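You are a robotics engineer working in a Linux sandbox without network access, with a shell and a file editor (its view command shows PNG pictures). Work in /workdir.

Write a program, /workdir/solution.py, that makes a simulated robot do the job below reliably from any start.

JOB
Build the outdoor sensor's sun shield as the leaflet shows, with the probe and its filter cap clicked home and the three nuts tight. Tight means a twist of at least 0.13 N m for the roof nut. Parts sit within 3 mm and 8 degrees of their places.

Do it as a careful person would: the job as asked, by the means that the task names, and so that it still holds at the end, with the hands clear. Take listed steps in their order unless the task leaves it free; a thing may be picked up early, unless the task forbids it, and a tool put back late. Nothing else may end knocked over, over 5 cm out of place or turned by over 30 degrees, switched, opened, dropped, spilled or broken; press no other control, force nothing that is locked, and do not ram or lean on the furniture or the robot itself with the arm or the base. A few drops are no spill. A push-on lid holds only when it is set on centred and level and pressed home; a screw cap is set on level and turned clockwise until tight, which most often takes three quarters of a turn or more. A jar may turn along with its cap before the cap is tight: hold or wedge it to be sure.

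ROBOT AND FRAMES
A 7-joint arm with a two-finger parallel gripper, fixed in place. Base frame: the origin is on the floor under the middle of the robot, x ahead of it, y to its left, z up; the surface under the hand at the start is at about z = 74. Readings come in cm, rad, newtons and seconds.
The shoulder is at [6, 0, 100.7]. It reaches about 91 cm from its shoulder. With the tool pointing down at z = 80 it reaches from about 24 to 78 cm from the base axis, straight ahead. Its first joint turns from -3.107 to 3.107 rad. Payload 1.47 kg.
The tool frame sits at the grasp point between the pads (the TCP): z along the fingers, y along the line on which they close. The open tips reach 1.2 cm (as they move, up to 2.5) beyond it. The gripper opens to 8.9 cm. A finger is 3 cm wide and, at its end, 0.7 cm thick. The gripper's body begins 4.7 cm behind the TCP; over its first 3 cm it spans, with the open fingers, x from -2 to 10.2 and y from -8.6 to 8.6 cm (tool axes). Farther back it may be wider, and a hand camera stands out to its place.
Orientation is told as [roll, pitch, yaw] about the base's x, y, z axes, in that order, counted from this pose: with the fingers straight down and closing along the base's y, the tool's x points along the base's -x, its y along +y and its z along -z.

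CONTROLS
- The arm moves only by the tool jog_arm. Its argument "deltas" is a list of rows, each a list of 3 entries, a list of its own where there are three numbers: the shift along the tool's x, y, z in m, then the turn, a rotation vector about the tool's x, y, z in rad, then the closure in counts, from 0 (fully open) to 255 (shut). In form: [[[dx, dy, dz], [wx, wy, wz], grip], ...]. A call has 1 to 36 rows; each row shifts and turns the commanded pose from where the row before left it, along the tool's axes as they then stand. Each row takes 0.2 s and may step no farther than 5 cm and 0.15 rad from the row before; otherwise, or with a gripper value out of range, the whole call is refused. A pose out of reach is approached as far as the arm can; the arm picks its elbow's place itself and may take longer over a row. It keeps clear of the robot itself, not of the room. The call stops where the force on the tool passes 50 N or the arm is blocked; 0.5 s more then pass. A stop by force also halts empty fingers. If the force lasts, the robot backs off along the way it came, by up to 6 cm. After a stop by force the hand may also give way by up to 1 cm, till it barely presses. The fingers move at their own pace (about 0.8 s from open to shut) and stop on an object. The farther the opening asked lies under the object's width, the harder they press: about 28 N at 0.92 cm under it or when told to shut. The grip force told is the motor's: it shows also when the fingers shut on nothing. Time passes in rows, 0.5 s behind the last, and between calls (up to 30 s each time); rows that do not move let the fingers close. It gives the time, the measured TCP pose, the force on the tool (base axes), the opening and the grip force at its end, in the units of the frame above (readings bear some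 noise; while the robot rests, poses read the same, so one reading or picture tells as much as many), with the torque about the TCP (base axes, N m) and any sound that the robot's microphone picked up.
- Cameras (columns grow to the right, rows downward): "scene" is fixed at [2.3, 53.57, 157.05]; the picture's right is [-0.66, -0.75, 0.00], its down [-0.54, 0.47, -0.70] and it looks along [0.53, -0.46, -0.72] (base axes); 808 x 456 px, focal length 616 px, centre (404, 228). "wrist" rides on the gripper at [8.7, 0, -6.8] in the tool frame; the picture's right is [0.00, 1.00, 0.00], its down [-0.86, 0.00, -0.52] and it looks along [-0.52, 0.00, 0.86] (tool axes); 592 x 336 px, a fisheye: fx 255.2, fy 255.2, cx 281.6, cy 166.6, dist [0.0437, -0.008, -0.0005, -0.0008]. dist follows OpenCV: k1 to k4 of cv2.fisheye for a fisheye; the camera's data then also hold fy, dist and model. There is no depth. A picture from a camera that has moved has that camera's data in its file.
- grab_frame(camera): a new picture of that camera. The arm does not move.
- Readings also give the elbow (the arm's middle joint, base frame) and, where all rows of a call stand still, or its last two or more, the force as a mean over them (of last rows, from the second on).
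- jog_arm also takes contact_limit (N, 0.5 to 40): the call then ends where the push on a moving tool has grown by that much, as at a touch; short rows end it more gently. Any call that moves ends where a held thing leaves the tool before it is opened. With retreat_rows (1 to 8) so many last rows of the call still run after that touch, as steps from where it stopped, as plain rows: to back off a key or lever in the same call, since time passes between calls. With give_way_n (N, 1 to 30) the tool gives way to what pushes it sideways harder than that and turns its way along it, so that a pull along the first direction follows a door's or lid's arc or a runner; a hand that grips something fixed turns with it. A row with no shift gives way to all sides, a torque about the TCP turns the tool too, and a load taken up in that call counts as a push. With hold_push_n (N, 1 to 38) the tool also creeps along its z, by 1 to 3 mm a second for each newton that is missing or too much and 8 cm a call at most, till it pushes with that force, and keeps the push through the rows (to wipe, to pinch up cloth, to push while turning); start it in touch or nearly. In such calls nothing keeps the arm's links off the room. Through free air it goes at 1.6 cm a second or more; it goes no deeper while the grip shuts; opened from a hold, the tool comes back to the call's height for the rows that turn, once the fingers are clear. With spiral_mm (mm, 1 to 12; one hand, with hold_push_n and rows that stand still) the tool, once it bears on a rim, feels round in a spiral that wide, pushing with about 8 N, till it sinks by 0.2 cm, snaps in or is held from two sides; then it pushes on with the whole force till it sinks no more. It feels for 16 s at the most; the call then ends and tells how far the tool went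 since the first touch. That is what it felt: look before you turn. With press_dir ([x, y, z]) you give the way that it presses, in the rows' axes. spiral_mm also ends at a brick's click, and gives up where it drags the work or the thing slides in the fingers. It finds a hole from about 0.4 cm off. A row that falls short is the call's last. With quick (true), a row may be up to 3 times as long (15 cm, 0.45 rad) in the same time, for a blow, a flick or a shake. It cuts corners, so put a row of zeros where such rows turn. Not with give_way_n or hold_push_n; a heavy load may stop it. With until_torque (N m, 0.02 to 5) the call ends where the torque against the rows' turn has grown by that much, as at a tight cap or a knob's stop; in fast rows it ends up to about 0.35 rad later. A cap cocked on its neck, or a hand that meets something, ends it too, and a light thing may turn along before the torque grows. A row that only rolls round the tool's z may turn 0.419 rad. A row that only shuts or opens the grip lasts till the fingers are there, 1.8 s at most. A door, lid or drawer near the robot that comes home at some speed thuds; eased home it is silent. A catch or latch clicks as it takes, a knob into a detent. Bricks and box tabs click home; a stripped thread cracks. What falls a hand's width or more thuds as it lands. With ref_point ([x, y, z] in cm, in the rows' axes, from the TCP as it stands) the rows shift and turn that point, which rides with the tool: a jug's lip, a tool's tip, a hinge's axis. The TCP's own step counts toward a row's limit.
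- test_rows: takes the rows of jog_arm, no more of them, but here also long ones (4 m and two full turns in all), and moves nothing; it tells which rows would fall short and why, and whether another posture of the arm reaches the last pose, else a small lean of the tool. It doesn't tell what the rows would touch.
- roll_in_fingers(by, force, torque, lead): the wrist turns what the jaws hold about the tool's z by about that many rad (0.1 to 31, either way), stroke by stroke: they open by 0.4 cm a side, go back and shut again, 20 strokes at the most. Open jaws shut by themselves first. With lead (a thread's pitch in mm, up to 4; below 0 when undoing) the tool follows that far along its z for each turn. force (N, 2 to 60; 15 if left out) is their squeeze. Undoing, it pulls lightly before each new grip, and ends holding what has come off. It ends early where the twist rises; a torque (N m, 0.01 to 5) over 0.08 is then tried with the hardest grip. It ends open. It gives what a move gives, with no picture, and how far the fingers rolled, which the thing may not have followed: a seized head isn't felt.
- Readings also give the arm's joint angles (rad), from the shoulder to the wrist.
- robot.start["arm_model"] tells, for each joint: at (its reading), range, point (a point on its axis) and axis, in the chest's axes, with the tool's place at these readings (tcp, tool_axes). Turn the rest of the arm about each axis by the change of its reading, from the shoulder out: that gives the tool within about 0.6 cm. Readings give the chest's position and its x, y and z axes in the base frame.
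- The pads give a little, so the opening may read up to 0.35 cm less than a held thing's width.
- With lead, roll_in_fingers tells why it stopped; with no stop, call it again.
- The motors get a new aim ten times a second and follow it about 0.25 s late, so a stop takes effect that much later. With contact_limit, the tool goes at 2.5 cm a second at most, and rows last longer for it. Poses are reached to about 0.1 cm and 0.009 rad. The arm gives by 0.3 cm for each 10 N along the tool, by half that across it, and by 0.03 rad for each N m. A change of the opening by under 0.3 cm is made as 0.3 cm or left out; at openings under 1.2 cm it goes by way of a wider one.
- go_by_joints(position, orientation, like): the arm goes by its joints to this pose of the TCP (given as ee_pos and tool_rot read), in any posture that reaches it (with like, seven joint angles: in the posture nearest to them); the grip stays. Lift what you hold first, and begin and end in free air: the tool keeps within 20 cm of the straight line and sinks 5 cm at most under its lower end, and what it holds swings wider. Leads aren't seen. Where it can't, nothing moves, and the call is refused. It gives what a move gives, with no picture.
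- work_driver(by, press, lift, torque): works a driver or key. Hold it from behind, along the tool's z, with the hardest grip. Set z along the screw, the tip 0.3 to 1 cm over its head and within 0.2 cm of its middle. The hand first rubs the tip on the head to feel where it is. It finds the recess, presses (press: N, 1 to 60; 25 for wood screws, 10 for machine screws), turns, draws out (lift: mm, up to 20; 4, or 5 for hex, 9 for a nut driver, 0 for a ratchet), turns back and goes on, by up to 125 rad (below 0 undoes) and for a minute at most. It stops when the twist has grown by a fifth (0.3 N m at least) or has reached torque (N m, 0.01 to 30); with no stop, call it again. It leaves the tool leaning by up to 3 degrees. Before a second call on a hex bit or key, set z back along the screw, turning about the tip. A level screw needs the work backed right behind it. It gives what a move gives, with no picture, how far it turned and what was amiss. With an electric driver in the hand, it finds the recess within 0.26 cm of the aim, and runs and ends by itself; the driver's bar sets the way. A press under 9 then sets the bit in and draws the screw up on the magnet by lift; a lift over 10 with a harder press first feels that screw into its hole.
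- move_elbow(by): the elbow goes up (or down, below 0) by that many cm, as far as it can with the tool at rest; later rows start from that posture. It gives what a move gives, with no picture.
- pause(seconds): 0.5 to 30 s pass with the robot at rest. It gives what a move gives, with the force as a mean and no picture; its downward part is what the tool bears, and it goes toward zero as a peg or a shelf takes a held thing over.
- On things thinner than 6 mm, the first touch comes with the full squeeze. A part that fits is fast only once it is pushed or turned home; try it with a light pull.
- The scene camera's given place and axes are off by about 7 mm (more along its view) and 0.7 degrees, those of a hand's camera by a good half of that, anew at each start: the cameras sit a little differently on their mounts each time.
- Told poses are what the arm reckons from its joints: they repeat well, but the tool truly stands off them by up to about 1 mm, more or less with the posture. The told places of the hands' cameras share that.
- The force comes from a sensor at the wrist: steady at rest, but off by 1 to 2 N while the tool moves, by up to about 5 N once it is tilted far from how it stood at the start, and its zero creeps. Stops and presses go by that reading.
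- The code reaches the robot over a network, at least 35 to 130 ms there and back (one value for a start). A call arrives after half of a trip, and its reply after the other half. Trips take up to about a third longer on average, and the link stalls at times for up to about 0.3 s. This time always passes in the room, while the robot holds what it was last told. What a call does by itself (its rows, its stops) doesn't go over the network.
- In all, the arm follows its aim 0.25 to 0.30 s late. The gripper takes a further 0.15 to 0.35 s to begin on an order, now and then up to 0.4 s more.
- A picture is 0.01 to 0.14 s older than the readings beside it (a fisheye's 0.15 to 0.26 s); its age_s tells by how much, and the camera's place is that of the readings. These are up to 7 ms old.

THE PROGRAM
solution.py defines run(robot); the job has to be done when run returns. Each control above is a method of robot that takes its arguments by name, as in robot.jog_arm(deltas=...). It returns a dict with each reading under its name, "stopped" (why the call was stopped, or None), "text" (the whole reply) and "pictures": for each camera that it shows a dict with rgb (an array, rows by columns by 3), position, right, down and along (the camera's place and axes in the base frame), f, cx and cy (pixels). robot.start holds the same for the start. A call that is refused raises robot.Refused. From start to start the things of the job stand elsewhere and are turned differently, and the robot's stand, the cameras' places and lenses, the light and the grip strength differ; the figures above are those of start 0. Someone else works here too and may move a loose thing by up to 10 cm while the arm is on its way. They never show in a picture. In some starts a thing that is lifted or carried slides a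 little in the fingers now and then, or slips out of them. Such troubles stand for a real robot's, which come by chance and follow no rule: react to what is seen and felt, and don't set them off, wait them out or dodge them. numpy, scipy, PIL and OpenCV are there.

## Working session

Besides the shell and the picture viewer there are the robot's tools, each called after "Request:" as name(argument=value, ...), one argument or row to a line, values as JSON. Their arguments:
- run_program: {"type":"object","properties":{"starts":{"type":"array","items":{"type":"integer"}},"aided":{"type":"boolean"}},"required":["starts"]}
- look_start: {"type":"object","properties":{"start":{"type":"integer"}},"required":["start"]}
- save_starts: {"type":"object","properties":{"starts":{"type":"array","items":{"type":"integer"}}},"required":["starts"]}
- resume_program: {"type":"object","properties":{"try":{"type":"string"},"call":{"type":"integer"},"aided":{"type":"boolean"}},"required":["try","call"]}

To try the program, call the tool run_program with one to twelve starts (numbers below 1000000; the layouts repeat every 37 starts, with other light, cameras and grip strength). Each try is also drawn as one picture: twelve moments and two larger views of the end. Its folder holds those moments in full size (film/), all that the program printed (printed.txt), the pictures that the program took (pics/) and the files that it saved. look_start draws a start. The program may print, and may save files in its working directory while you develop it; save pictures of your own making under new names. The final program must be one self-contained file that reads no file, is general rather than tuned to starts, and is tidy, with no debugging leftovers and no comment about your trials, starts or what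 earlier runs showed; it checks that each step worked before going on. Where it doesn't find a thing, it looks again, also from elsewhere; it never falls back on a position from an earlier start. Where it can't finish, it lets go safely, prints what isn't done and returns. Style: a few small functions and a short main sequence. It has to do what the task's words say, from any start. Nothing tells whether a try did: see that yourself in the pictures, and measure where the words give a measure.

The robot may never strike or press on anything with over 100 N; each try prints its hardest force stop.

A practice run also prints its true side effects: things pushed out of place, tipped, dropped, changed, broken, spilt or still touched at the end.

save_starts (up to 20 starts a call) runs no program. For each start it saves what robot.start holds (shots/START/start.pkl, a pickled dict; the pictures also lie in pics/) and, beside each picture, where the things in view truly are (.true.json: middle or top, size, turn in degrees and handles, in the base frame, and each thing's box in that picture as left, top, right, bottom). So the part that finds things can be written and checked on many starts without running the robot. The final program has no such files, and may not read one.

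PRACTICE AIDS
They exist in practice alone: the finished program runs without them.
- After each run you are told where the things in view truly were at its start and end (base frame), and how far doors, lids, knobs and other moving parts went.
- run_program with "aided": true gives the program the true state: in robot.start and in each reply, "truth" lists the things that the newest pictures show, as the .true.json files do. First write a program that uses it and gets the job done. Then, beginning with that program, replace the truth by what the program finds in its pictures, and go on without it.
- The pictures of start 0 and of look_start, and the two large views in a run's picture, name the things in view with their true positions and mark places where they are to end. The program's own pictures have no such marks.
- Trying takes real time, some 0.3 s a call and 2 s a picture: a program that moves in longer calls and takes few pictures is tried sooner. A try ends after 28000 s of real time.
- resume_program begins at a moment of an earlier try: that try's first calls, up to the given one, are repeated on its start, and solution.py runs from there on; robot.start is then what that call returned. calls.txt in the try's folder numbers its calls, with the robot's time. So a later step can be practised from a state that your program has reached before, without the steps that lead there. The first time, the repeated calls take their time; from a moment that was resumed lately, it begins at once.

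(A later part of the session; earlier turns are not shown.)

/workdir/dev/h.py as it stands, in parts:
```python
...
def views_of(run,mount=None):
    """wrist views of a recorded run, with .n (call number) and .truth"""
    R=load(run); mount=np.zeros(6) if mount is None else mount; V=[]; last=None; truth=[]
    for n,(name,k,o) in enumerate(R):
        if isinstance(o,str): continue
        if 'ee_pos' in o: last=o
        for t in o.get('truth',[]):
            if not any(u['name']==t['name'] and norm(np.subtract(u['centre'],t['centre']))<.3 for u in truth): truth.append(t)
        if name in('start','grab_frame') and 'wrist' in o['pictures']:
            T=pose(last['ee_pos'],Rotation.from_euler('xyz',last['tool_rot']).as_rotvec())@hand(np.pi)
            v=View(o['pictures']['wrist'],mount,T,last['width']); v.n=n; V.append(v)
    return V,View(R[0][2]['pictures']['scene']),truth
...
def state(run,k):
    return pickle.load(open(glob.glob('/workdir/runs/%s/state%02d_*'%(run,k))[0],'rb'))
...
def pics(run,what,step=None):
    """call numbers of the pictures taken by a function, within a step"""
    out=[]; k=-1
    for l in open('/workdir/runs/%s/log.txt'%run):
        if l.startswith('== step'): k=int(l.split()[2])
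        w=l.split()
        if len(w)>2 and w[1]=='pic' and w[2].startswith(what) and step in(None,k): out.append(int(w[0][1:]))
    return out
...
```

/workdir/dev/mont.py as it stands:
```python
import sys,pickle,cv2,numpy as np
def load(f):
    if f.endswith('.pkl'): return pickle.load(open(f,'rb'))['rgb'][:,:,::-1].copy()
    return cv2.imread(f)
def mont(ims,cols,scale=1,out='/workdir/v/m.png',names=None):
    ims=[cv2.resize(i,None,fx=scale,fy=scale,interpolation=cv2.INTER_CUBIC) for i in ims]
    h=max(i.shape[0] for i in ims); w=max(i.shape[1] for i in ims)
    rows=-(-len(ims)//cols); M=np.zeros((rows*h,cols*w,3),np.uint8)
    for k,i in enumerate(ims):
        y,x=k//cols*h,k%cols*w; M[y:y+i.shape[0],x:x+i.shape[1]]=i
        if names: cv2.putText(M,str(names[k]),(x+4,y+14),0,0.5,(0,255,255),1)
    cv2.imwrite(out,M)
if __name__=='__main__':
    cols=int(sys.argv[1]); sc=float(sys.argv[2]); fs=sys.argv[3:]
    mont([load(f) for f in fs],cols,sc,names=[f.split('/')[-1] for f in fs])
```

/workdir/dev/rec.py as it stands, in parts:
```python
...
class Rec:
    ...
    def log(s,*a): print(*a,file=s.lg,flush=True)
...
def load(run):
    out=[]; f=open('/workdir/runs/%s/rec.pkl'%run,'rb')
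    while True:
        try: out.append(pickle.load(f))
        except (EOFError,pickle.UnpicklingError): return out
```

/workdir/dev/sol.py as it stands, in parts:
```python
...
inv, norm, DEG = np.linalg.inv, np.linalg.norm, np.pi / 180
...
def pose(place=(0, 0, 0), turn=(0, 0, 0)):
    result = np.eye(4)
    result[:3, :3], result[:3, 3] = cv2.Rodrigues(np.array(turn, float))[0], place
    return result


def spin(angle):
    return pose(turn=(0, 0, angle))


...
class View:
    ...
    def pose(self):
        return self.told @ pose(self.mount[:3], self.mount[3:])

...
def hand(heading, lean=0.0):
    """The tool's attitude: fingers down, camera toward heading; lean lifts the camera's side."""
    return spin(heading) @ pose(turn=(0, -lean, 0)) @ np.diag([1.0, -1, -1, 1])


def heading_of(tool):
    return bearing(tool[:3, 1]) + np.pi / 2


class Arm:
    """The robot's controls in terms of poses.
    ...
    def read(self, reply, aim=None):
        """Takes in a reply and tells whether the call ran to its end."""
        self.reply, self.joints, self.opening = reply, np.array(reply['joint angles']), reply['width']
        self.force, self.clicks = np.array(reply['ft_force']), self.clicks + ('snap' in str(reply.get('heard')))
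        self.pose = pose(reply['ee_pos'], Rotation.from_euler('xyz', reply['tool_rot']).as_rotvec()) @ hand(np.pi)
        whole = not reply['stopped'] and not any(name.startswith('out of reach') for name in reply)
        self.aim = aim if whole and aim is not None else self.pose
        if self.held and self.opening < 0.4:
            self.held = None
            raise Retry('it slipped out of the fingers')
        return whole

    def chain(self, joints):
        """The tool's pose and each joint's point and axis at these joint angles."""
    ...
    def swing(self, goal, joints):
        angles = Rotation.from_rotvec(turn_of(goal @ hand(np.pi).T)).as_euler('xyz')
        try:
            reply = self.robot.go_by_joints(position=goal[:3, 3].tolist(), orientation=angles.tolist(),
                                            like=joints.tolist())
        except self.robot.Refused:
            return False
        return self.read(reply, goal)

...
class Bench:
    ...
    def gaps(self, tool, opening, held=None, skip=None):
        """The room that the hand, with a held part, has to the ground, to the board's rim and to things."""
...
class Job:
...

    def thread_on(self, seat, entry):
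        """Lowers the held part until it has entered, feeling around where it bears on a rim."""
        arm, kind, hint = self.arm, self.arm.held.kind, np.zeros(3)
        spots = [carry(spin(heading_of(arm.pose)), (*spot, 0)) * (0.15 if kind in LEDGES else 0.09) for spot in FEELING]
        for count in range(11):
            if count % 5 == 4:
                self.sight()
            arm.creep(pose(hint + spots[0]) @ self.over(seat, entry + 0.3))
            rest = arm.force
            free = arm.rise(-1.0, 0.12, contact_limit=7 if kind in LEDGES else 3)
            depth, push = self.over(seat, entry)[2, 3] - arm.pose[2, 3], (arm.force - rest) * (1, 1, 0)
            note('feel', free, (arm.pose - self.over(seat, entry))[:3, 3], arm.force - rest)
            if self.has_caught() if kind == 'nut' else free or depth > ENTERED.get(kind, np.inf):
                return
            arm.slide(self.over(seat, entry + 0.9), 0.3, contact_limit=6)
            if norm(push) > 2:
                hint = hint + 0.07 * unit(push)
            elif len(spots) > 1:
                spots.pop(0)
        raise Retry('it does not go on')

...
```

```bash
cd /workdir; cat > dev/t15.py <<'E'
from h import *
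out=[]
for run in sorted(glob.glob('/workdir/runs/01[127]*')):
    run=run.split('/')[-1]; R=load(run); last=None; r=types.SimpleNamespace(start=R[0][2]); arm=Arm(r)
    for n,(a,k,o) in enumerate(R):
        if a=='go_by_joints':
            j0=np.array(last['joint angles']); j1=np.array(k['like']); T=arm.chain(j1)[0]
            if j1[3]>2.45 or j1[5]>1.85 or isinstance(o,str):
                out.append((j1[5]>1,round(j1[3] if j1[5]<1 else j1[5],2),'%-7s %4d %s %s -> %s at %s h%.0f l%.0f w%.1f %s'%(run[1:3]+'_'+run[9:],n,'REF' if isinstance(o,str) else 'ok ',j0.round(1),j1.round(2),T[:3,3].round(),heading_of(T)/DEG,np.arcsin(T[2,0])/DEG,last['width'],'' if isinstance(o,str) or np.abs(o['joint angles']-j1).max()<.1 else np.round(o['joint angles'],1))))
        if not isinstance(o,str) and 'ee_pos' in o: last=o
seen=set()
for o in sorted(out):
    key=(o[2][13:16],o[2].split('->')[1].split('at')[1][:26])
    if key not in seen: print(o[2].replace('  ',' '))
    seen.add(key)
E
python3 dev/t15.py | awk '{l[NR]=$0} END{for(i=1;i<=NR;i++) if (l[i] ~ /REF/ || l[i] ~ /l(5|6)[0-9] /) print l[i]}' | head -90
```

```text
17_27   42 REF [-1.2 0.7 0.7 1.9 -1. -0.3 0.3] -> [-0.66 0.66 1.07 1.53 2.23 -0.85 0.64] at [65. -1. 95.] h180 l-30 w1.4 
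17_7   39 REF [-1.5 0.8 1.1 1.9 -0.6 -0.1 -0.3] -> [-0.36 -0.15 0.01 2.25 1.53 0.3 -1.7 ] at [ 59. -20. 107.] h-0 l60 w1.4 
17_27   38 REF [-0.9 0.8 0.4 1.9 -0.8 -0.5 0.1] -> [-0.23 -0.1  0.  2.26 1.84 0.2 -1.96] at [ 60. -15. 103.] h-0 l60 w1.4 
17_16  267 REF [-0.5 0.9 -0.1 1.2 -0.4 1.4 -0.9] -> [-1.31 0.04 0.05 2.37 -1.08 -0.5  0.75] at [ 38. -46. 102.] h-43 l60 w1.4 
17_16  192 REF [-0.4 0.6 -0.1 1.6 -0.5 1. -1.2] -> [-1.29 0.02 0.05 2.39 -1.  -0.46 0.71] at [ 38. -46. 102.] h-45 l60 w1.4 
17_16  396 ok [-0.9 0.7 0.1 1.1 0.4 1.5 1.2] -> [-1.26 0.07 0.06 2.47 -0.73 -0.52 0.45] at [ 38. -46. 99.] h-45 l60 w1.6 
17_9   788 ok [0.1 0.9 0. 1.1 0.1 1.7 0.1] -> [-0.42 -0.19 -0.02 2.53 1.74 0.61 -2.19] at [ 53. -13. 96.] h16 l60 w1.2 
17_9   712 ok [-0.1 0.9 0.1 0.7 -0.1 2.2 -0.1] -> [ 0.37 0.34 -0.08 2.54 0.35 -0.63 -0.08] at [60. 8. 86.] h0 l51 w1.2 
12_17   30 REF [ 0.1 1. -0.3 1.1 -0.8 1.4 2.1] -> [-0.69 0.04 0.03 2.57 -0.97 -0.71 0.53] at [ 55. -15. 99.] h-1 l63 w1.4 
17_29  155 REF [-0.1 0.8 -0.1 1.3 -0.5 1.2 -1. ] -> [-0.22 -0.09 -0.04 2.57 -0.54 -0.44 0.36] at [ 60. -5. 102.] h-0 l61 w1.3 
17_17  344 REF [-0.2 1.2 0.1 0.6 0.1 1.8 0.4] -> [ 1.3 -1.03 -1.31 2.58 0.93 -0.68 -1.69] at [ 55. -15. 96.] h0 l60 w1.6 
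17_29   45 ok [-0.6 0.5 0.2 2.1 -0.7 -0.5 0.3] -> [-0.24 -0.02 0.  2.58 -0.44 -0.5  0.27] at [ 60. -5. 100.] h0 l60 w1.4 [-0.4 -0.  0.2 2.6 -0.5 -0.5 0.3]
17_17  209 REF [-0.2 1.1 0.1 0.7 0.1 1.8 0.4] -> [ 1.28 -1.03 -1.31 2.6  0.91 -0.68 -1.67] at [ 55. -15. 96.] h0 l61 w1.6 
17_17  422 ok [-0.2 1.1 0.1 0.7 0.1 1.8 0.4] -> [ 1.28 -1.02 -1.31 2.6  0.91 -0.67 -1.66] at [ 55. -15. 96.] h0 l60 w1.6 [ 1.2 -0.9 -1.3 2.6 0.8 -0.6 -1.5]
17_17   38 ok [ 0.1 1. -0.3 1.1 -0.8 1.4 2.1] -> [ 1.19 -0.76 -1.34 2.65 0.64 -0.5 -1.27] at [ 55. -15. 97.] h0 l60 w1.4 
17_8   38 REF [-0.8 0.5 0.2 2.2 -0.8 -0.6 0.3] -> [ 0.74 -0.5 -0.9  2.69 0.4 -0.29 -0.76] at [ 55. -11. 103.] h0 l60 w1.4 
17_15   73 REF [ 0.1 1.1 -0.  0.7 -0.2 1.8 -0.4] -> [-0.42 -0.11 -0.06 2.7 -0.73 -0.57 0.41] at [ 55. -10. 99.] h-2 l60 w1.4 
17_18  173 ok [-0.4 1.  0.1 1.1 0.4 1.3 1.1] -> [-0.46 -0.01 -0.02 2.7 -0.69 -0.67 0.32] at [ 55. -10. 96.] h-0 l60 w1.6 
17_8   155 REF [-0.1 1.1 -0.  0.8 0.2 1.7 0.4] -> [ 1.28 -0.77 -1.31 2.7  0.7 -0.63 -1.25] at [ 55. -11. 96.] h0 l60 w1.6 
17_9   147 ok [ 0.6 0.8 -0.1 1.3 -0.4 1.3 -0.9] -> [ 1.3 -0.8 -1.31 2.7  0.7 -0.63 -1.28] at [ 55. -10. 96.] h2 l60 w1.6 
17_9   109 REF [-0.4 1.3 0.2 0.6 0.6 1.8 -2.2] -> [ 1.36 -0.71 -1.44 2.73 0.49 -0.68 -1.04] at [ 55. -10. 95.] h0 l60 w1.6 
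17_18   37 REF [-0.5 0.5 0.1 2.  1.9 0.6 -2.5] -> [ 1.15 -0.44 -1.35 2.75 0.14 -0.54 -0.58] at [ 55. -10. 97.] h-0 l60 w1.4 
17_18   74 REF [-0.2 1. -0.1 1. -0.3 1.6 -0.7] -> [ 1.15 -0.45 -1.35 2.76 0.14 -0.54 -0.59] at [ 55. -10. 96.] h-0 l60 w1.4 
17_8   73 ok [-0.2 0.9 0.1 1.2 0.3 1.5 0.8] -> [ 1.17 -0.59 -1.36 2.76 0.32 -0.55 -0.84] at [ 54. -11. 96.] h0 l60 w1.4 
17_9   36 REF [-0.8 0.4 0.2 2.2 -0.9 -0.6 0.4] -> [ 1.15 -0.44 -1.35 2.76 0.13 -0.54 -0.56] at [ 55. -10. 97.] h0 l60 w1.4 
17_9   72 ok [0.1 1. 0. 1. 0. 1.7 0.1] -> [ 1.16 -0.47 -1.36 2.77 0.17 -0.55 -0.62] at [ 55. -10. 96.] h0 l60 w1.4 
12_3   31 ok [-0.6 0.4 0.2 2.3 -0.7 -0.6 0.3] -> [-0.23 -0.1 -0.03 2.78 -0.36 -0.67 0.14] at [55. -5. 99.] h0 l64 w1.4 
12_1   108 REF [ 0.3 0.6 -0.1 1.8 -0.7 0.8 -1.3] -> [-0.11 -0.29 -0.15 2.79 -0.51 -0.42 0.3 ] at [ 53. -4. 101.] h0 l59 w1.6 
17_0   38 ok [-0.4 0.3 0.1 2.4 -0.5 -0.6 0.2] -> [ 0.  -0.2  0.01 2.79 0.02 -0.5 -0.01] at [ 55.  0. 100.] h-0 l60 w1.4 
17_1   38 ok [-0.6 0.3 0.1 2.4 -0.6 -0.6 0.3] -> [-0.17 -0.23 -0.09 2.8 -0.45 -0.5  0.26] at [ 54. -4. 100.] h0 l60 w1.4 
17_1   221 REF [ 0.2 0.5 -0.1 1.8 -0.6 0.8 -1.5] -> [-0.19 -0.23 -0.08 2.81 -0.47 -0.51 0.26] at [53. -4. 99.] h0 l60 w1.6 
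12_1   30 ok [-0.6 0.3 0.1 2.4 -0.7 -0.6 0.3] -> [-0.19 -0.18 -0.05 2.82 -0.37 -0.59 0.22] at [54. -4. 99.] h-1 l61 w1.4 
17_1   147 REF [-0.  1.1 0.1 0.7 0.2 1.8 0.5] -> [-0.18 -0.22 -0.07 2.83 -0.41 -0.54 0.22] at [53. -4. 99.] h-0 l60 w1.4 
17_27   41 REF [-1.2 0.7 0.7 1.9 -1. -0.3 0.3] -> [-0.25 0.95 -0.09 0.83 -0.31 1.72 -0.82] at [ 61. -26. 90.] h30 l-30 w1.4 
17_17  313 REF [-0.2 1.2 0.  0.5 0.2 1.9 0.4] -> [ 0.2  0.65 -0.14 1.29 -0.76 1.84 2.21] at [ 58. -13. 99.] h240 l60 w1.6 
17_9   112 REF [-0.4 1.2 0.3 0.6 0.7 1.9 -2.1] -> [ 0.12 1.27 -0.05 0.52 -0.17 1.84 -0.43] at [66. 1. 80.] h30 l-30 w1.6 
17_8   40 REF [-0.9 0.5 0.3 2.2 -0.9 -0.6 0.4] -> [ 0.25 0.66 -0.12 1.27 -0.74 1.89 2.23] at [ 58. -10. 100.] h240 l60 w1.4 
17_17  243 REF [-0.2 1.2 0.1 0.6 0.1 1.9 0.4] -> [ 0.21 0.64 -0.15 1.21 -0.77 1.9  2.14] at [ 58. -13. 103.] h240 l60 w1.6 
17_15   39 REF [-0.8 0.4 0.2 2.2 -0.9 -0.6 0.4] -> [ 0.27 0.69 -0.12 1.23 -0.72 1.92 2.23] at [ 58. -8. 100.] h240 l60 w1.4 
17_27   40 REF [-1.2 0.7 0.7 1.9 -1. -0.3 0.3] -> [ 0.19 0.91 -0.17 0.88 -0.75 1.94 2.07] at [ 63. -13. 100.] h240 l60 w1.4 
17_8   157 ok [-0.1 1.  0.  0.8 0.2 1.8 0.4] -> [ 0.27 0.65 -0.14 1.18 -0.74 1.96 2.16] at [ 58. -9. 103.] h240 l60 w1.6 
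17_18   76 ok [-0.2 0.9 -0.1 0.9 -0.3 1.7 -0.7] -> [ 0.28 0.68 -0.13 1.16 -0.73 1.97 2.19] at [ 58. -8. 102.] h240 l60 w1.4 
17_7   41 REF [-1.5 0.8 1.2 1.9 -0.5 0. -0.3] -> [ 0.13 0.85 -0.2  0.81 -0.81 1.97 1.92] at [ 62. -18. 107.] h240 l60 w1.4 
17_1   222 ok [ 0.2 0.5 -0.1 1.8 -0.6 0.8 -1.5] -> [ 0.37 0.7 -0.12 1.2 -0.67 2.  2.3 ] at [57. -2. 99.] h240 l60 w1.6 
17_15   75 ok [ 0.1 1.1 -0.  0.6 -0.2 1.9 -0.4] -> [ 0.27 0.72 -0.13 1.12 -0.73 2.01 2.19] at [ 58. -8. 102.] h238 l60 w1.4 
17_16  269 ok [-0.5 0.8 -0.1 1. -0.4 1.6 -1. ] -> [-0.53 1.07 -0.2  0.61 -0.73 2.05 2.02] at [ 42. -47. 99.] h197 l60 w1.4 
17_18   39 REF [-0.5 0.4 0.1 2.  1.8 0.6 -2.3] -> [ 0.29 0.67 -0.14 1.07 -0.77 2.05 2.11] at [ 58. -8. 107.] h240 l60 w1.4 
17_1   149 REF [-0.  1.1 0.1 0.6 0.2 1.9 0.5] -> [ 0.38 0.7 -0.12 1.13 -0.69 2.06 2.26] at [ 57. -2. 102.] h240 l60 w1.4 
17_16  231 REF [-0.5 0.8 -0.1 0.9 -0.4 1.7 -1.1] -> [-0.54 1.17 -0.2  0.51 -0.7  2.08 2.04] at [ 42. -47. 96.] h195 l60 w1.4 
17_9   111 REF [-0.4 1.2 0.3 0.6 0.7 1.9 -2.1] -> [ 0.29 0.67 -0.16 0.99 -0.79 2.09 2.04] at [ 58. -8. 110.] h240 l60 w1.6 
17_16  194 REF [-0.4 0.5 -0.1 1.5 -0.5 1.1 -1.3] -> [-0.51 1.21 -0.44 0.39 -0.53 2.11 1.93] at [ 42. -47. 99.] h195 l59 w1.4 
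17_29  157 ok [-0.1 0.7 -0.1 0.9 -0.4 1.7 -1.2] -> [ 0.32 1.16 -0.19 0.52 -0.68 2.14 2.1 ] at [63. -3. 96.] h240 l60 w1.3 
17_1   150 ok [-0.  1.1 0.1 0.6 0.2 1.9 0.5] -> [-0.49 0.87 0.13 0.84 0.64 2.23 -2.26] at [ 57. -6. 102.] h120 l60 w1.4 
12_1   110 ok [ 0.3 0.3 -0.1 1.7 -0.6 1.1 -1.5] -> [-0.5  0.91 0.18 0.64 0.67 2.34 -2.14] at [ 57. -6. 107.] h120 l59 w1.6 
```

```bash
cd /workdir; cat > dev/t15.py <<'E'
from h import *
out=[]
for run in sorted(glob.glob('/workdir/runs/017*')):
    run=run.split('/')[-1]; R=load(run); last=None; r=types.SimpleNamespace(start=R[0][2]); arm=Arm(r); b=state(run,0)[0].bench; b.loose=[]
    for n,(a,k,o) in enumerate(R[:430]):
        if a=='go_by_joints':
            j0=np.array(last['joint angles']); j1=np.array(k['like']); T=arm.chain(j1)[0]
            if isinstance(o,str) or np.arcsin(T[2,0])>50*DEG and last['width']<1.7:
                C=[arm.chain(j) for j in np.linspace(j0,j1,25)]; P=np.array([c[0][:3,3] for c in C]); G=np.array([b.gaps(c[0],last['width']) for c in C])
                dev=norm(P-np.linspace(P[0],P[-1],25),axis=-1).max(); Z=np.array([c[0][:3,2] for c in C])
                out.append('%s %-3s %4d gap %5.1f (%4.1f %4.1f) gr %4.1f dev %2.0f sink %2.0f dq %.1f len %2.0f zmax %5.2f dt %s wristz %.0f el %.0f rmin %.0f'%('REF' if isinstance(o,str) else 'ok ',run[9:],n,G[:,2].min(),G[0,2],G[-1,2],G[:,0].min(),dev,min(P[0,2],P[-1,2])-P[:,2].min(),np.abs(j1-j0).max(),norm(P[-1]-P[0]),Z[:,2].max(),'  ' if isinstance(o,str) else '%2.0f'%(o['time']-last['time']),min(c[1][4,2] for c in C),min(c[1][3,2] for c in C),min(norm(c[1][4,:2]) for c in C)))
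        if not isinstance(o,str) and 'ee_pos' in o: last=o
print('\n'.join(sorted(out,key=lambda s:(s[:3],float(s.split()[4])))))
E
python3 dev/t15.py
```

```text
REF 8     38 gap   1.5 ( 1.9  9.4) gr 12.3 dev 10 sink  0 dq 1.6 len 19 zmax -0.40 dt    wristz 96 el 123 rmin 31
REF 17   313 gap   1.6 ( 5.9  6.1) gr  7.1 dev  3 sink  0 dq 1.8 len 18 zmax -0.50 dt    wristz 110 el 106 rmin 63
REF 1    221 gap   1.7 ( 4.7  6.1) gr 10.1 dev  3 sink  0 dq 1.8 len 19 zmax -0.50 dt    wristz 105 el 125 rmin 29
REF 17   346 gap   1.7 ( 5.7  6.2) gr  7.2 dev  3 sink  0 dq 1.8 len 18 zmax -0.50 dt    wristz 110 el 104 rmin 63
REF 27    40 gap   1.7 ( 3.5  6.5) gr  4.6 dev 17 sink 11 dq 2.2 len 15 zmax -0.50 dt    wristz 100 el 115 rmin 52
REF 18    39 gap   1.8 ( 4.6 13.4) gr 12.3 dev 18 sink  0 dq 4.4 len 22 zmax -0.50 dt    wristz 107 el 120 rmin 49
REF 29   155 gap   1.8 ( 1.8  8.9) gr  4.3 dev  6 sink  0 dq 1.7 len 25 zmax -0.49 dt    wristz 106 el 117 rmin 36
REF 7     41 gap   1.8 (11.1 13.4) gr  6.1 dev 21 sink 18 dq 2.2 len 14 zmax -0.50 dt    wristz 106 el 116 rmin 52
REF 16   229 gap   1.9 ( 8.4  8.7) gr  4.1 dev 11 sink  0 dq 1.8 len 26 zmax -0.50 dt    wristz 106 el 115 rmin 37
REF 27    38 gap   1.9 ( 1.9  9.4) gr  6.2 dev 10 sink  0 dq 2.6 len 24 zmax -0.50 dt    wristz 90 el 116 rmin 41
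REF 9    109 gap   1.9 ( 3.8  1.9) gr  4.0 dev 27 sink  0 dq 2.5 len 20 zmax -0.43 dt    wristz 98 el 103 rmin 32
REF 17   210 gap   2.0 ( 6.0 10.1) gr  4.2 dev  3 sink  0 dq 1.7 len 24 zmax -0.49 dt    wristz 107 el 108 rmin 62
REF 1    149 gap   2.1 ( 6.5  8.7) gr  7.3 dev  3 sink  0 dq 1.7 len 21 zmax -0.50 dt    wristz 110 el 108 rmin 64
REF 16   192 gap   2.2 (10.1  8.8) gr  7.1 dev  7 sink  0 dq 2.0 len 24 zmax -0.51 dt    wristz 108 el 121 rmin 37
REF 17   278 gap   2.2 ( 5.8 10.1) gr  4.1 dev  3 sink  0 dq 1.8 len 24 zmax -0.50 dt    wristz 107 el 106 rmin 63
REF 8     40 gap   2.2 ( 2.8  6.4) gr  7.6 dev 14 sink  7 dq 2.5 len 15 zmax -0.50 dt    wristz 99 el 121 rmin 47
REF 9    111 gap   2.2 ( 4.1 16.4) gr 11.0 dev 10 sink  3 dq 4.1 len 21 zmax -0.50 dt    wristz 107 el 107 rmin 63
REF 17   243 gap   2.3 ( 6.0 10.1) gr  4.1 dev  3 sink  0 dq 1.7 len 24 zmax -0.50 dt    wristz 107 el 106 rmin 63
REF 16   267 gap   2.4 ( 8.7  8.8) gr  4.1 dev 12 sink  0 dq 1.9 len 26 zmax -0.50 dt    wristz 106 el 115 rmin 37
REF 7     39 gap   2.4 ( 8.1 13.4) gr 13.7 dev 10 sink  7 dq 2.1 len 16 zmax -0.49 dt    wristz 105 el 120 rmin 40
REF 9     37 gap   2.6 ( 3.4  6.5) gr  8.1 dev 14 sink  8 dq 2.5 len 15 zmax -0.50 dt    wristz 100 el 120 rmin 46
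REF 15    39 gap   2.7 ( 3.5  6.4) gr  8.3 dev 14 sink  8 dq 2.5 len 15 zmax -0.50 dt    wristz 100 el 120 rmin 46
REF 16   231 gap   2.8 (11.6  2.9) gr 17.7 dev  1 sink  0 dq 3.1 len 13 zmax -0.50 dt    wristz 111 el 107 rmin 65
REF 18    37 gap   2.8 ( 4.4  3.7) gr  6.1 dev 10 sink  0 dq 1.9 len 19 zmax -0.50 dt    wristz 101 el 124 rmin 31
REF 17   209 gap   3.2 ( 6.0  3.2) gr  4.2 dev 39 sink  0 dq 2.5 len 21 zmax -0.21 dt    wristz 107 el 108 rmin 34
REF 17   242 gap   3.2 ( 6.0  3.2) gr  4.1 dev 41 sink  0 dq 2.5 len 21 zmax -0.21 dt    wristz 107 el 106 rmin 35
REF 17   277 gap   3.2 ( 5.8  3.2) gr  4.1 dev 41 sink  0 dq 2.5 len 20 zmax -0.19 dt    wristz 107 el 106 rmin 35
REF 18    74 gap   3.2 ( 5.4  3.2) gr  4.1 dev 16 sink  0 dq 2.1 len 20 zmax -0.51 dt    wristz 103 el 113 rmin 31
REF 17   311 gap   3.3 ( 5.9  3.3) gr  4.1 dev 39 sink  0 dq 2.5 len 21 zmax -0.24 dt    wristz 107 el 107 rmin 34
REF 17   344 gap   3.3 ( 5.6  3.3) gr  4.2 dev 41 sink  0 dq 2.5 len 20 zmax -0.19 dt    wristz 107 el 107 rmin 35
REF 8    155 gap   3.3 ( 5.2  3.3) gr  4.2 dev 28 sink  0 dq 2.4 len 20 zmax -0.40 dt    wristz 107 el 111 rmin 32
REF 15    38 gap   3.4 ( 3.5  3.6) gr 16.3 dev 12 sink  0 dq 2.0 len 14 zmax -0.34 dt    wristz 100 el 125 rmin 31
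REF 27    41 gap   3.4 ( 3.5  3.4) gr  4.9 dev 15 sink  7 dq 2.0 len  9 zmax -0.50 dt    wristz 100 el 113 rmin 52
REF 9     36 gap   3.4 ( 3.4  3.6) gr 16.2 dev 12 sink  0 dq 2.0 len 14 zmax -0.33 dt    wristz 100 el 125 rmin 31
REF 9    112 gap   3.4 ( 4.1  6.2) gr  1.6 dev  4 sink  0 dq 1.6 len 12 zmax -0.50 dt    wristz 105 el 105 rmin 70
REF 15    73 gap   3.5 ( 6.6  5.9) gr  4.1 dev 16 sink  0 dq 2.4 len 23 zmax -0.50 dt    wristz 105 el 108 rmin 32
REF 16   194 gap   3.5 (10.3  5.8) gr 13.1 dev  5 sink  0 dq 3.2 len 16 zmax -0.51 dt    wristz 113 el 107 rmin 59
REF 27    42 gap   3.5 ( 3.5  8.8) gr 16.2 dev 21 sink  0 dq 3.2 len 25 zmax -0.23 dt    wristz 100 el 120 rmin 52
REF 1    147 gap   3.8 ( 6.6  5.8) gr  4.3 dev 13 sink  0 dq 2.3 len 23 zmax -0.50 dt    wristz 105 el 108 rmin 29
ok  1    222 gap   1.5 ( 4.7  6.0) gr 10.1 dev  3 sink  0 dq 3.8 len 16 zmax -0.50 dt  6 wristz 110 el 120 rmin 55
ok  18    76 gap   1.8 ( 5.4  9.0) gr 10.1 dev  1 sink  0 dq 2.9 len 20 zmax -0.51 dt  5 wristz 112 el 114 rmin 63
ok  16   396 gap   1.9 ( 5.9  6.1) gr 15.6 dev 16 sink  4 dq 2.1 len 16 zmax -0.50 dt  4 wristz 106 el 120 rmin 36
ok  8    157 gap   1.9 ( 5.3 10.1) gr  7.0 dev  3 sink  0 dq 1.8 len 21 zmax -0.51 dt  4 wristz 110 el 111 rmin 63
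ok  1    150 gap   2.2 ( 6.5  8.7) gr  7.3 dev  1 sink  0 dq 2.8 len 22 zmax -0.50 dt  5 wristz 110 el 108 rmin 66
ok  18   173 gap   2.9 ( 5.5  3.2) gr  3.7 dev 15 sink  0 dq 2.0 len 22 zmax -0.50 dt  4 wristz 103 el 113 rmin 32
ok  17   146 gap   3.0 ( 6.1  3.0) gr  4.1 dev 24 sink  0 dq 2.2 len 19 zmax -0.44 dt  4 wristz 107 el 115 rmin 33
ok  29   157 gap   3.0 (11.9  3.1) gr 18.6 dev  1 sink  0 dq 3.3 len 17 zmax -0.49 dt  6 wristz 112 el 108 rmin 64
ok  7     76 gap   3.1 (19.4  3.1) gr  3.9 dev 12 sink  0 dq 2.5 len 31 zmax -0.50 dt  4 wristz 106 el 119 rmin 42
ok  8     73 gap   3.1 ( 4.4  3.1) gr  4.1 dev 18 sink  0 dq 2.0 len 20 zmax -0.50 dt  4 wristz 104 el 115 rmin 31
ok  9     72 gap   3.1 ( 8.3  3.1) gr  4.2 dev 16 sink  0 dq 2.3 len 21 zmax -0.50 dt  4 wristz 103 el 113 rmin 31
ok  15    75 gap   3.2 ( 8.7  8.9) gr  7.1 dev  1 sink  0 dq 2.6 len 21 zmax -0.49 dt  5 wristz 110 el 108 rmin 64
ok  17   422 gap   3.2 ( 5.8  3.2) gr  4.2 dev 39 sink  0 dq 2.5 len 20 zmax -0.22 dt  5 wristz 107 el 108 rmin 34
ok  16    70 gap   3.3 ( 3.6  6.4) gr 16.4 dev  1 sink  0 dq 0.5 len 15 zmax -0.50 dt  2 wristz 100 el 123 rmin 36
ok  1     38 gap   3.4 ( 3.4  6.5) gr 16.3 dev  1 sink  0 dq 0.5 len 15 zmax -0.50 dt  2 wristz 100 el 127 rmin 29
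ok  9    147 gap   3.4 (102.2  3.4) gr  4.1 dev 26 sink  0 dq 2.0 len 35 zmax -0.38 dt  4 wristz 106 el 117 rmin 32
ok  0     38 gap   3.5 ( 3.5  6.4) gr 16.2 dev  1 sink  0 dq 0.5 len 15 zmax -0.50 dt  1 wristz 100 el 127 rmin 30
ok  17    38 gap   3.6 ( 3.8  3.6) gr  6.3 dev 24 sink  0 dq 3.4 len 20 zmax -0.42 dt  6 wristz 100 el 112 rmin 33
ok  29    45 gap   3.6 ( 3.7  6.4) gr 16.3 dev  1 sink  0 dq 0.5 len 15 zmax -0.50 dt  1 wristz 100 el 124 rmin 36
ok  16   269 gap   4.6 (10.9  5.9) gr 14.1 dev  1 sink  0 dq 3.0 len 15 zmax -0.50 dt  5 wristz 114 el 110 rmin 65
ok  7    282 gap   5.8 ( 8.2  6.1) gr  4.1 dev 11 sink  0 dq 2.6 len 23 zmax -0.50 dt  4 wristz 105 el 121 rmin 43
```

```bash
cd /workdir; cat > dev/t16.py <<'E'
from h import *
import re
for run in sorted(glob.glob('/workdir/runs/%s*'%sys.argv[1])):
    run=run.split('/')[-1]; R=load(run); L=open('runs/%s/log.txt'%run).read().split('\n'); step=-1; seq=[]
    for l in L:
        if l.startswith('== step'): step=int(l.split()[2])
        if step>1: break
        m=re.match(r'#(\d+) jog (thread_on|press|grip<let_go|grip<click_home)',l)
        if m:
            o=R[int(m[1])][2]; T=pose(o['ee_pos'],Rotation.from_euler('xyz',o['tool_rot']).as_rotvec())@hand(np.pi); F=np.array(o['ft_force'])
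            if m[2]=='thread_on':
                T0=T; h=spin(heading_of(T)); F0=np.array(R[int(m[1])-1][2]['ft_force']); print('\n%s st%d #%s h%.0f l%.0f J6 %.1f:'%(run[9:],step,m[1],heading_of(T)/DEG,np.arcsin(T[2,0])/DEG,o['joint angles'][5]),end='')
            if m[2].startswith('grip'): print(' |',end=''); continue
            d=h[:3,:3].T@(T-T0)[:3,3]*100; f=h[:3,:3].T@(F-F0)
            if f[2]>1 or o.get('heard'): print(' (%.0f %.0f %.0f;%.0f %.0f)%s'%(*d,f[0],f[2],'SNAP' if o.get('heard') else ''),end='')
        if '> feel' in l or '> pressed' in l or '> placed' in l or '> ledge' in l: print(' '+re.sub(r' +',' ',l.strip()[2:])[:45],end='')
E
python3 dev/t16.py 017
```

```text
0 st0 #49 h-1 l60 J6 -1.1: (0 0 0;-0 3) feel False [-0.03 0.03 -0.18] [-0.2 -0.1 2.7]
0 st0 #50 h-1 l60 J6 -1.1:
0 st0 #55 h-1 l60 J6 -1.2: (0 0 0;-1 3) feel False [ 0.16 -0.01 -0.16] [-0.6 -0.1 2.7
0 st0 #56 h-1 l60 J6 -1.1:
0 st0 #62 h-1 l60 J6 -1.2: feel False [-0.15 -0.04 -0.05] [-0.9 -0.4 1. 
0 st0 #63 h-1 l60 J6 -1.1:
0 st0 #67 h-1 l61 J6 -1.2: (0 0 0;1 2) feel False [ 0.11 0.01 -0.17] [ 1.3 -1.2 1.7]
0 st0 #68 h-1 l59 J6 -1.1:
0 st0 #75 h-1 l72 J6 -1.5: feel True [-0.1 -0.17 -0.72] [-0.4 0.5 0.7] (-1 -0 -2;-1 4) (-5 -2 -4;-3 10) (-5 -1 -6;-5 14) (-7 -1 -8;-5 18) (-10 -1 -10;-7 23) pressed 0 [-0.29 -0.06 0.24] | | ledge 0 [ 0.01 -0.09 -1.47] 0.0 | | ledge 0 [-0.06 -0.03 -1.47] 0.0 | placed probe 0.26 [ 0.03 0.01 -0.89]
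1 st0 #49 h1 l60 J6 -1.2: (0 0 0;-0 3) feel False [-0.03 -0.01 -0.26] [-0.2 -0.1 2.8 (-1 0 -5;-1 6) (-2 1 -24;-2 8) (-1 1 -27;-2 11) (5 1 -34;-2 13) (21 -0 -40;-1 16) (29 -0 -48;0 19) (37 -1 -55;-1 22) (39 1 -66;0 24) pressed 0 [ 0.22 -0.02 0.21] | | ledge 0 [-0.02 0. -1.47] 0.0 | | ledge 0 [ 0.05 -0.1 -1.49] 0.0 | placed probe 0.22 [ 0.02 0.02 -0.68]
1 st0 #161 h120 l61 J6 1.9: (0 0 0;0 2) feel False [ 0.02 -0.02 -0.36] [-0.8 0.1 2.1] (0 0 -10;1 6) (-1 -0 -18;1 8) (-2 -2 -32;1 10) (-2 -1 -39;1 14) (-9 -5 -45;1 17) (-8 -6 -85;0 14)SNAP pressed 1 [ 0.11 -0.02 -0.2 ] | placed probe 0.66 [ 0.02 0.04 -0.45]
1 st1 #233 h237 l60 J6 1.8: feel True [-0.04 -0.03 -0.78] [ 0. -0.1 0. ] (-1 3 -31;0 3) (-7 5 -34;-0 8) (-8 7 -36;-0 12) (-10 12 -37;-0 16) (-10 14 -39;-1 19) (-11 14 -47;0 24)SNAP pressed 1 [-0.01 0.05 -0.03] | placed cap 0.72 [-0. -0.01 -0.09]
15 st0 #84 h239 l60 J6 1.7: (0 0 0;0 2) feel False [ 0.05 0. -0.35] [-0.1 -0.4 2.4] (-1 0 -5;1 7) (-1 0 -16;1 9) (-3 -2 -25;0 11) (-2 2 -32;1 14) (-4 2 -37;1 19) (-4 1 -43;1 22) (-1 0 -86;1 19)SNAP pressed 1 [ 0.04 -0.01 -0.18] | placed probe 0.73 [-0.01 -0.02 0.15]
16 st0 #81 h-45 l60 J6 -1.0: (0 0 0;-0 2) feel False [-0.07 -0. -0.18] [-0.4 0.2 1.6]
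16 st0 #82 h-45 l60 J6 -0.9:
16 st0 #88 h-45 l60 J6 -1.0: (0 0 0;-0 2) feel False [ 0.09 -0.09 -0.22] [-0.4 0. 2.1]
16 st0 #89 h-46 l59 J6 -0.9:
16 st0 #95 h-45 l60 J6 -1.0: (0 0 0;-1 6) feel True [-0.06 0.01 -0.31] [-1.4 0.3 5.6] (2 1 -8;-3 9) (3 -0 -23;-1 9) (7 -0 -26;-2 12) (21 -2 -32;-1 14) (26 -1 -38;-0 16) (33 -1 -42;-1 19) (36 -2 -46;-1 22) (47 -3 -55;0 24) (49 -2 -74;0 24) (49 -0 -100;0 24) pressed 0 [ 0.3 -0.35 -0.28] | | ledge 0 [ 0.02 0.01 -1.45] 0.0 | | ledge 0 [-0.05 0.04 -1.42] 0.0 | placed probe 0.29 [0.02 0.06 0.76]
16 st0 #280 h195 l60 J6 1.9: (0 0 0;-0 2) feel False [-0.01 0.06 -0.25] [0. 0.5 2.4] (-1 2 -10;-1 6) (-1 3 -16;-1 9) (-0 3 -32;-1 10) (-1 4 -35;-1 13) (-3 6 -40;0 16) (-2 8 -45;0 20) (-2 11 -51;0 22) (5 9 -101;1 19)SNAP pressed 1 [-0.06 -0.05 -0.23] | placed probe 0.76 [-0.01 -0.02 0.08]
16 st1 #407 h-44 l60 J6 -0.9: feel True [ 0.03 0.09 -0.68] [ 0. -0.9 0.3] (6 -4 -58;-1 4) (9 -4 -60;-1 6) (12 -8 -63;-1 9) (18 -9 -67;-2 13) (22 -12 -69;-2 16) (23 -11 -73;-2 18) (26 -15 -83;-2 20)SNAP pressed 1 [ 0. -0.04 -0.24] | placed cap 0.75 [ 0. -0. 0.05]
17 st0 #48 h1 l60 J6 -0.8: (0 0 0;0 2) feel False [-0.04 0.02 -0.17] [0.4 0.3 2.4]
17 st0 #49 h1 l60 J6 -0.8:
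17 st0 #53 h1 l60 J6 -0.8: feel False [ 0.15 0.06 -0.36] [ 0.7 0.1 -1.3] (-3 -1 1;0 4) (-2 -1 -2;-2 7) (0 1 -7;-1 10) (-0 -1 -16;-2 13) (5 -0 -22;-2 15) (9 -0 -27;-1 18) (12 1 -29;-1 22) pressed 0 [0.25 0.03 0.5 ] | | ledge 0 [ 0.01 0.07 -1.46] 0.0 | | ledge 0 [-0.05 -0.04 -1.37] 0.0 | placed probe 0.17 [ 0.02 -0. -0.68]
17 st0 #156 h1 l59 J6 -0.8: feel False [ 0.05 0.01 -0.29] [ 0.9 0.4 -1.3] (-1 -5 6;0 3) (-2 -4 1;-0 6) (-2 -4 -5;-1 10) (2 -4 -14;-2 12) (7 -5 -23;-1 15) (4 -4 -62;-1 12)SNAP pressed 1 [ 0.05 -0.04 0.13] | placed probe 0.61 [-0.05 0. 0.67]
17 st1 #433 h2 l60 J6 -0.8: feel True [-0.03 0.04 -0.79] [0.2 0.4 0. ] (5 -0 -47;-0 6) (5 6 -49;-1 8) (11 4 -53;-1 12) (9 4 -55;-1 15) (12 6 -58;-2 18) (17 3 -64;-2 21) pressed 0 [-0.02 0.05 -0.09] | | (84 1 303;0 4) (91 0 302;-0 7) (88 0 299;-0 12) (92 2 298;-1 15) (93 0 297;-1 18) (99 -0 287;-2 22)SNAP ledge 1 [-0.01 -0.02 -0.87] 0.0 | placed cap 0.74 [ 0. -0. -0.14]
18 st0 #85 h240 l60 J6 1.7: (0 0 0;0 2) feel False [ 0.06 0.04 -0.15] [-0.8 0.3 2.4]
18 st0 #86 h240 l59 J6 1.6:
18 st0 #92 h240 l60 J6 1.6: (0 0 0;-0 2) feel False [ 0.02 -0.13 -0.21] [-0.3 0.3 2.5]
18 st0 #93 h240 l59 J6 1.7:
18 st0 #99 h241 l59 J6 1.6: feel False [0.06 0.12 0. ] [0. 0.1 0.4]
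18 st0 #100 h240 l60 J6 1.7:
18 st0 #106 h240 l60 J6 1.7: (0 0 0;-0 2) feel False [ 0.09 -0.05 -0.19] [-0.4 0.5 2.3]
18 st0 #107 h241 l60 J6 1.6:
18 st0 #114 h240 l60 J6 1.6: (0 0 0;0 3) feel False [-0.07 0.01 -0.21] [ 0. -0.3 3. ]
18 st0 #115 h240 l59 J6 1.6:
18 st0 #121 h240 l59 J6 1.6: (0 0 0;-0 2) feel False [-0.05 -0.21 -0.22] [-0.2 0.2 2.2]
18 st0 #122 h240 l60 J6 1.6:
18 st0 #128 h240 l59 J6 1.6: feel False [ 0.25 0.22 -0.03] [-0.3 0.1 0.8]
18 st0 #129 h240 l60 J6 1.6:
18 st0 #135 h240 l60 J6 1.6: (0 0 0;0 3) feel False [-0.07 -0.2 -0.26] [-0.8 0.2 3. ] (-4 1 -5;0 7) (-5 1 -10;0 9) (-4 2 -22;1 11) (-6 5 -32;1 15) (-7 11 -38;1 18) (-8 14 -45;-0 22) (-9 10 -85;-0 19)SNAP pressed 1 [ 0.03 -0.16 -0.09] | placed probe 0.79 [-0.05 -0.03 0.58]
18 st1 #184 h0 l61 J6 -1.1: (0 0 0;-1 1) feel False [ 0.08 0.03 -0.36] [-0.7 0. 1.2]
18 st1 #185 h-0 l60 J6 -1.0:
18 st1 #190 h-0 l60 J6 -1.1: feel True [ 0.14 -0.01 -0.71] [ 0. -0.1 0. ] (4 0 -70;-1 6) (3 0 -72;-0 9) (8 -4 -75;-1 11) pressed 0 [ 0.09 0.02 -0.19] | | (66 3 291;-0 3) (65 1 290;-0 5) (71 1 287;-0 10) (78 0 286;-1 13) (77 -1 284;-1 16) (78 -3 273;-2 20)SNAP ledge 1 [ 0.03 -0.03 -0.91] 0.0 | placed cap 0.74 [-0. 0.01 -0.08]
29 st0 #55 h1 l60 J6 -1.0: (0 0 0;-2 6) feel True [-0.01 0.03 -0.39] [-2. 0.4 5.9] (11 -2 -8;-2 8) (8 -1 -17;-1 11) (20 -1 -27;-2 14) (23 -0 -30;-2 17) (30 -1 -32;-3 19) (32 1 -39;-2 22) (35 -2 -64;-2 22) (36 -2 -86;-2 22) (36 -1 -104;-1 22) pressed 0 [ 0.33 0.03 -0.4 ] | | (39 -12 224;-0 1) ledge 0 [-0.04 -0.04 -1.44] 0.0 | | ledge 0 [ 0.04 -0.08 -1.45] 0.0 | placed probe 0.21 [ 0.03 -0.01 -0.99]
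29 st0 #167 h239 l61 J6 2.0: feel False [-0.03 -0.1 -0.51] [0. 0. 0.6] (1 1 1;2 4) (0 0 -3;2 6) (-4 -0 -9;2 10) (-3 1 -18;1 12) (-4 -0 -58;3 11)SNAP pressed 1 [-0.01 -0.08 -0.07] | placed probe 0.59 [-0.02 -0.06 -0.2 ]
7 st0 #84 h-1 l60 J6 0.6: (0 0 0;-2 6) feel True [ 0.02 -0.09 -0.43] [-2. 1.1 5.8] (-0 1 -16;-1 6) (5 0 -21;-2 9) (23 0 -30;-1 11) (30 -1 -37;-2 14) (30 -0 -38;-1 15) (41 -3 -48;-2 19) (45 -3 -50;-2 20) (54 -4 -54;-2 23) (67 -4 -69;-1 25) (68 -4 -85;-1 26) pressed 0 [ 0.67 -0.08 -0.2 ] | | ledge 0 [-0.02 -0.03 -1.4 ] 0.0 | | ledge 0 [ 0.02 0.01 -1.46] 0.0 | placed probe 0.17 [ 0.03 0. -0.88]
7 st0 #291 h-4 l60 J6 0.6: (0 0 0;-2 5) feel True [-0.03 -0.04 -0.43] [-2. 0.6 5.1] (6 -2 -16;-2 7) (8 -1 -21;-2 9) (14 -6 -27;-2 11) (27 -4 -34;-1 13) (33 -4 -42;-1 15) (37 -5 -45;-2 18) (49 -4 -52;-1 20) (55 -4 -56;-2 23) (60 -4 -62;-2 25) (63 -5 -86;-2 26) pressed 0 [ 0.41 -0.09 -0.14] | | (84 -7 265;-0 1) ledge 0 [ 0.01 -0.04 -1.45] 0.0 | | ledge 0 [ 0.05 0.01 -1.42] 0.0 | placed probe 0.2 [ 0.03 -0.01 -0.89]
8 st0 #83 h-0 l60 J6 -1.0: (0 0 0;-0 6) feel True [ 0.04 -0.04 -0.45] [-0.5 -1. 5.6] (2 3 -15;-2 8) (-1 1 -22;-3 10) (10 5 -32;-3 13) (11 1 -68;-2 11)SNAP pressed 1 [ 0.16 -0.03 -0.13] | placed probe 0.64 [-0.05 -0.04 0.14]
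8 st1 #168 h240 l60 J6 1.6: feel True [-0.08 -0.03 -0.8 ] [0.5 0. 0.1] (-7 11 -43;-0 6) (-4 14 -45;-0 10) (-6 20 -50;1 14) (-4 24 -52;0 17) (-6 31 -55;1 21) pressed 0 [-0.03 -0. -0.06] | | (82 7 306;0 1) (79 7 304;0 6) (77 15 305;0 10) (74 21 302;0 15) (75 22 302;-0 19) (73 27 299;-0 23) (68 34 291;0 26)SNAP ledge 1 [ 0.01 -0.06 -0.8 ] 0.0 | placed cap 0.72 [-0. 0. -0.11]
9 st0 #82 h1 l60 J6 -1.0: (0 0 0;-2 7) feel True [ 0.05 -0. -0.43] [-1.7 -0.1 6.7] (14 2 -13;-1 9) (17 3 -17;1 11) (17 3 -23;-0 14) (13 3 -58;-3 14)SNAP pressed 1 [0.18 0.03 0. ] | placed probe 0.75 [-0.06 -0.02 0.6 ]
9 st1 #158 h0 l60 J6 -1.0: feel True [ 0.02 -0.03 -0.71] [-0.2 -0.1 -0.1 (4 -1 -37;-1 5) (0 1 -40;-1 8) (9 3 -45;-1 10) (12 2 -49;-1 14) (11 2 -62;-1 16) (12 5 -73;-2 18)SNAP pressed 1 [-0.01 0.01 -0.19] | placed cap 0.73 [ 0.01 -0. -0.07]
```

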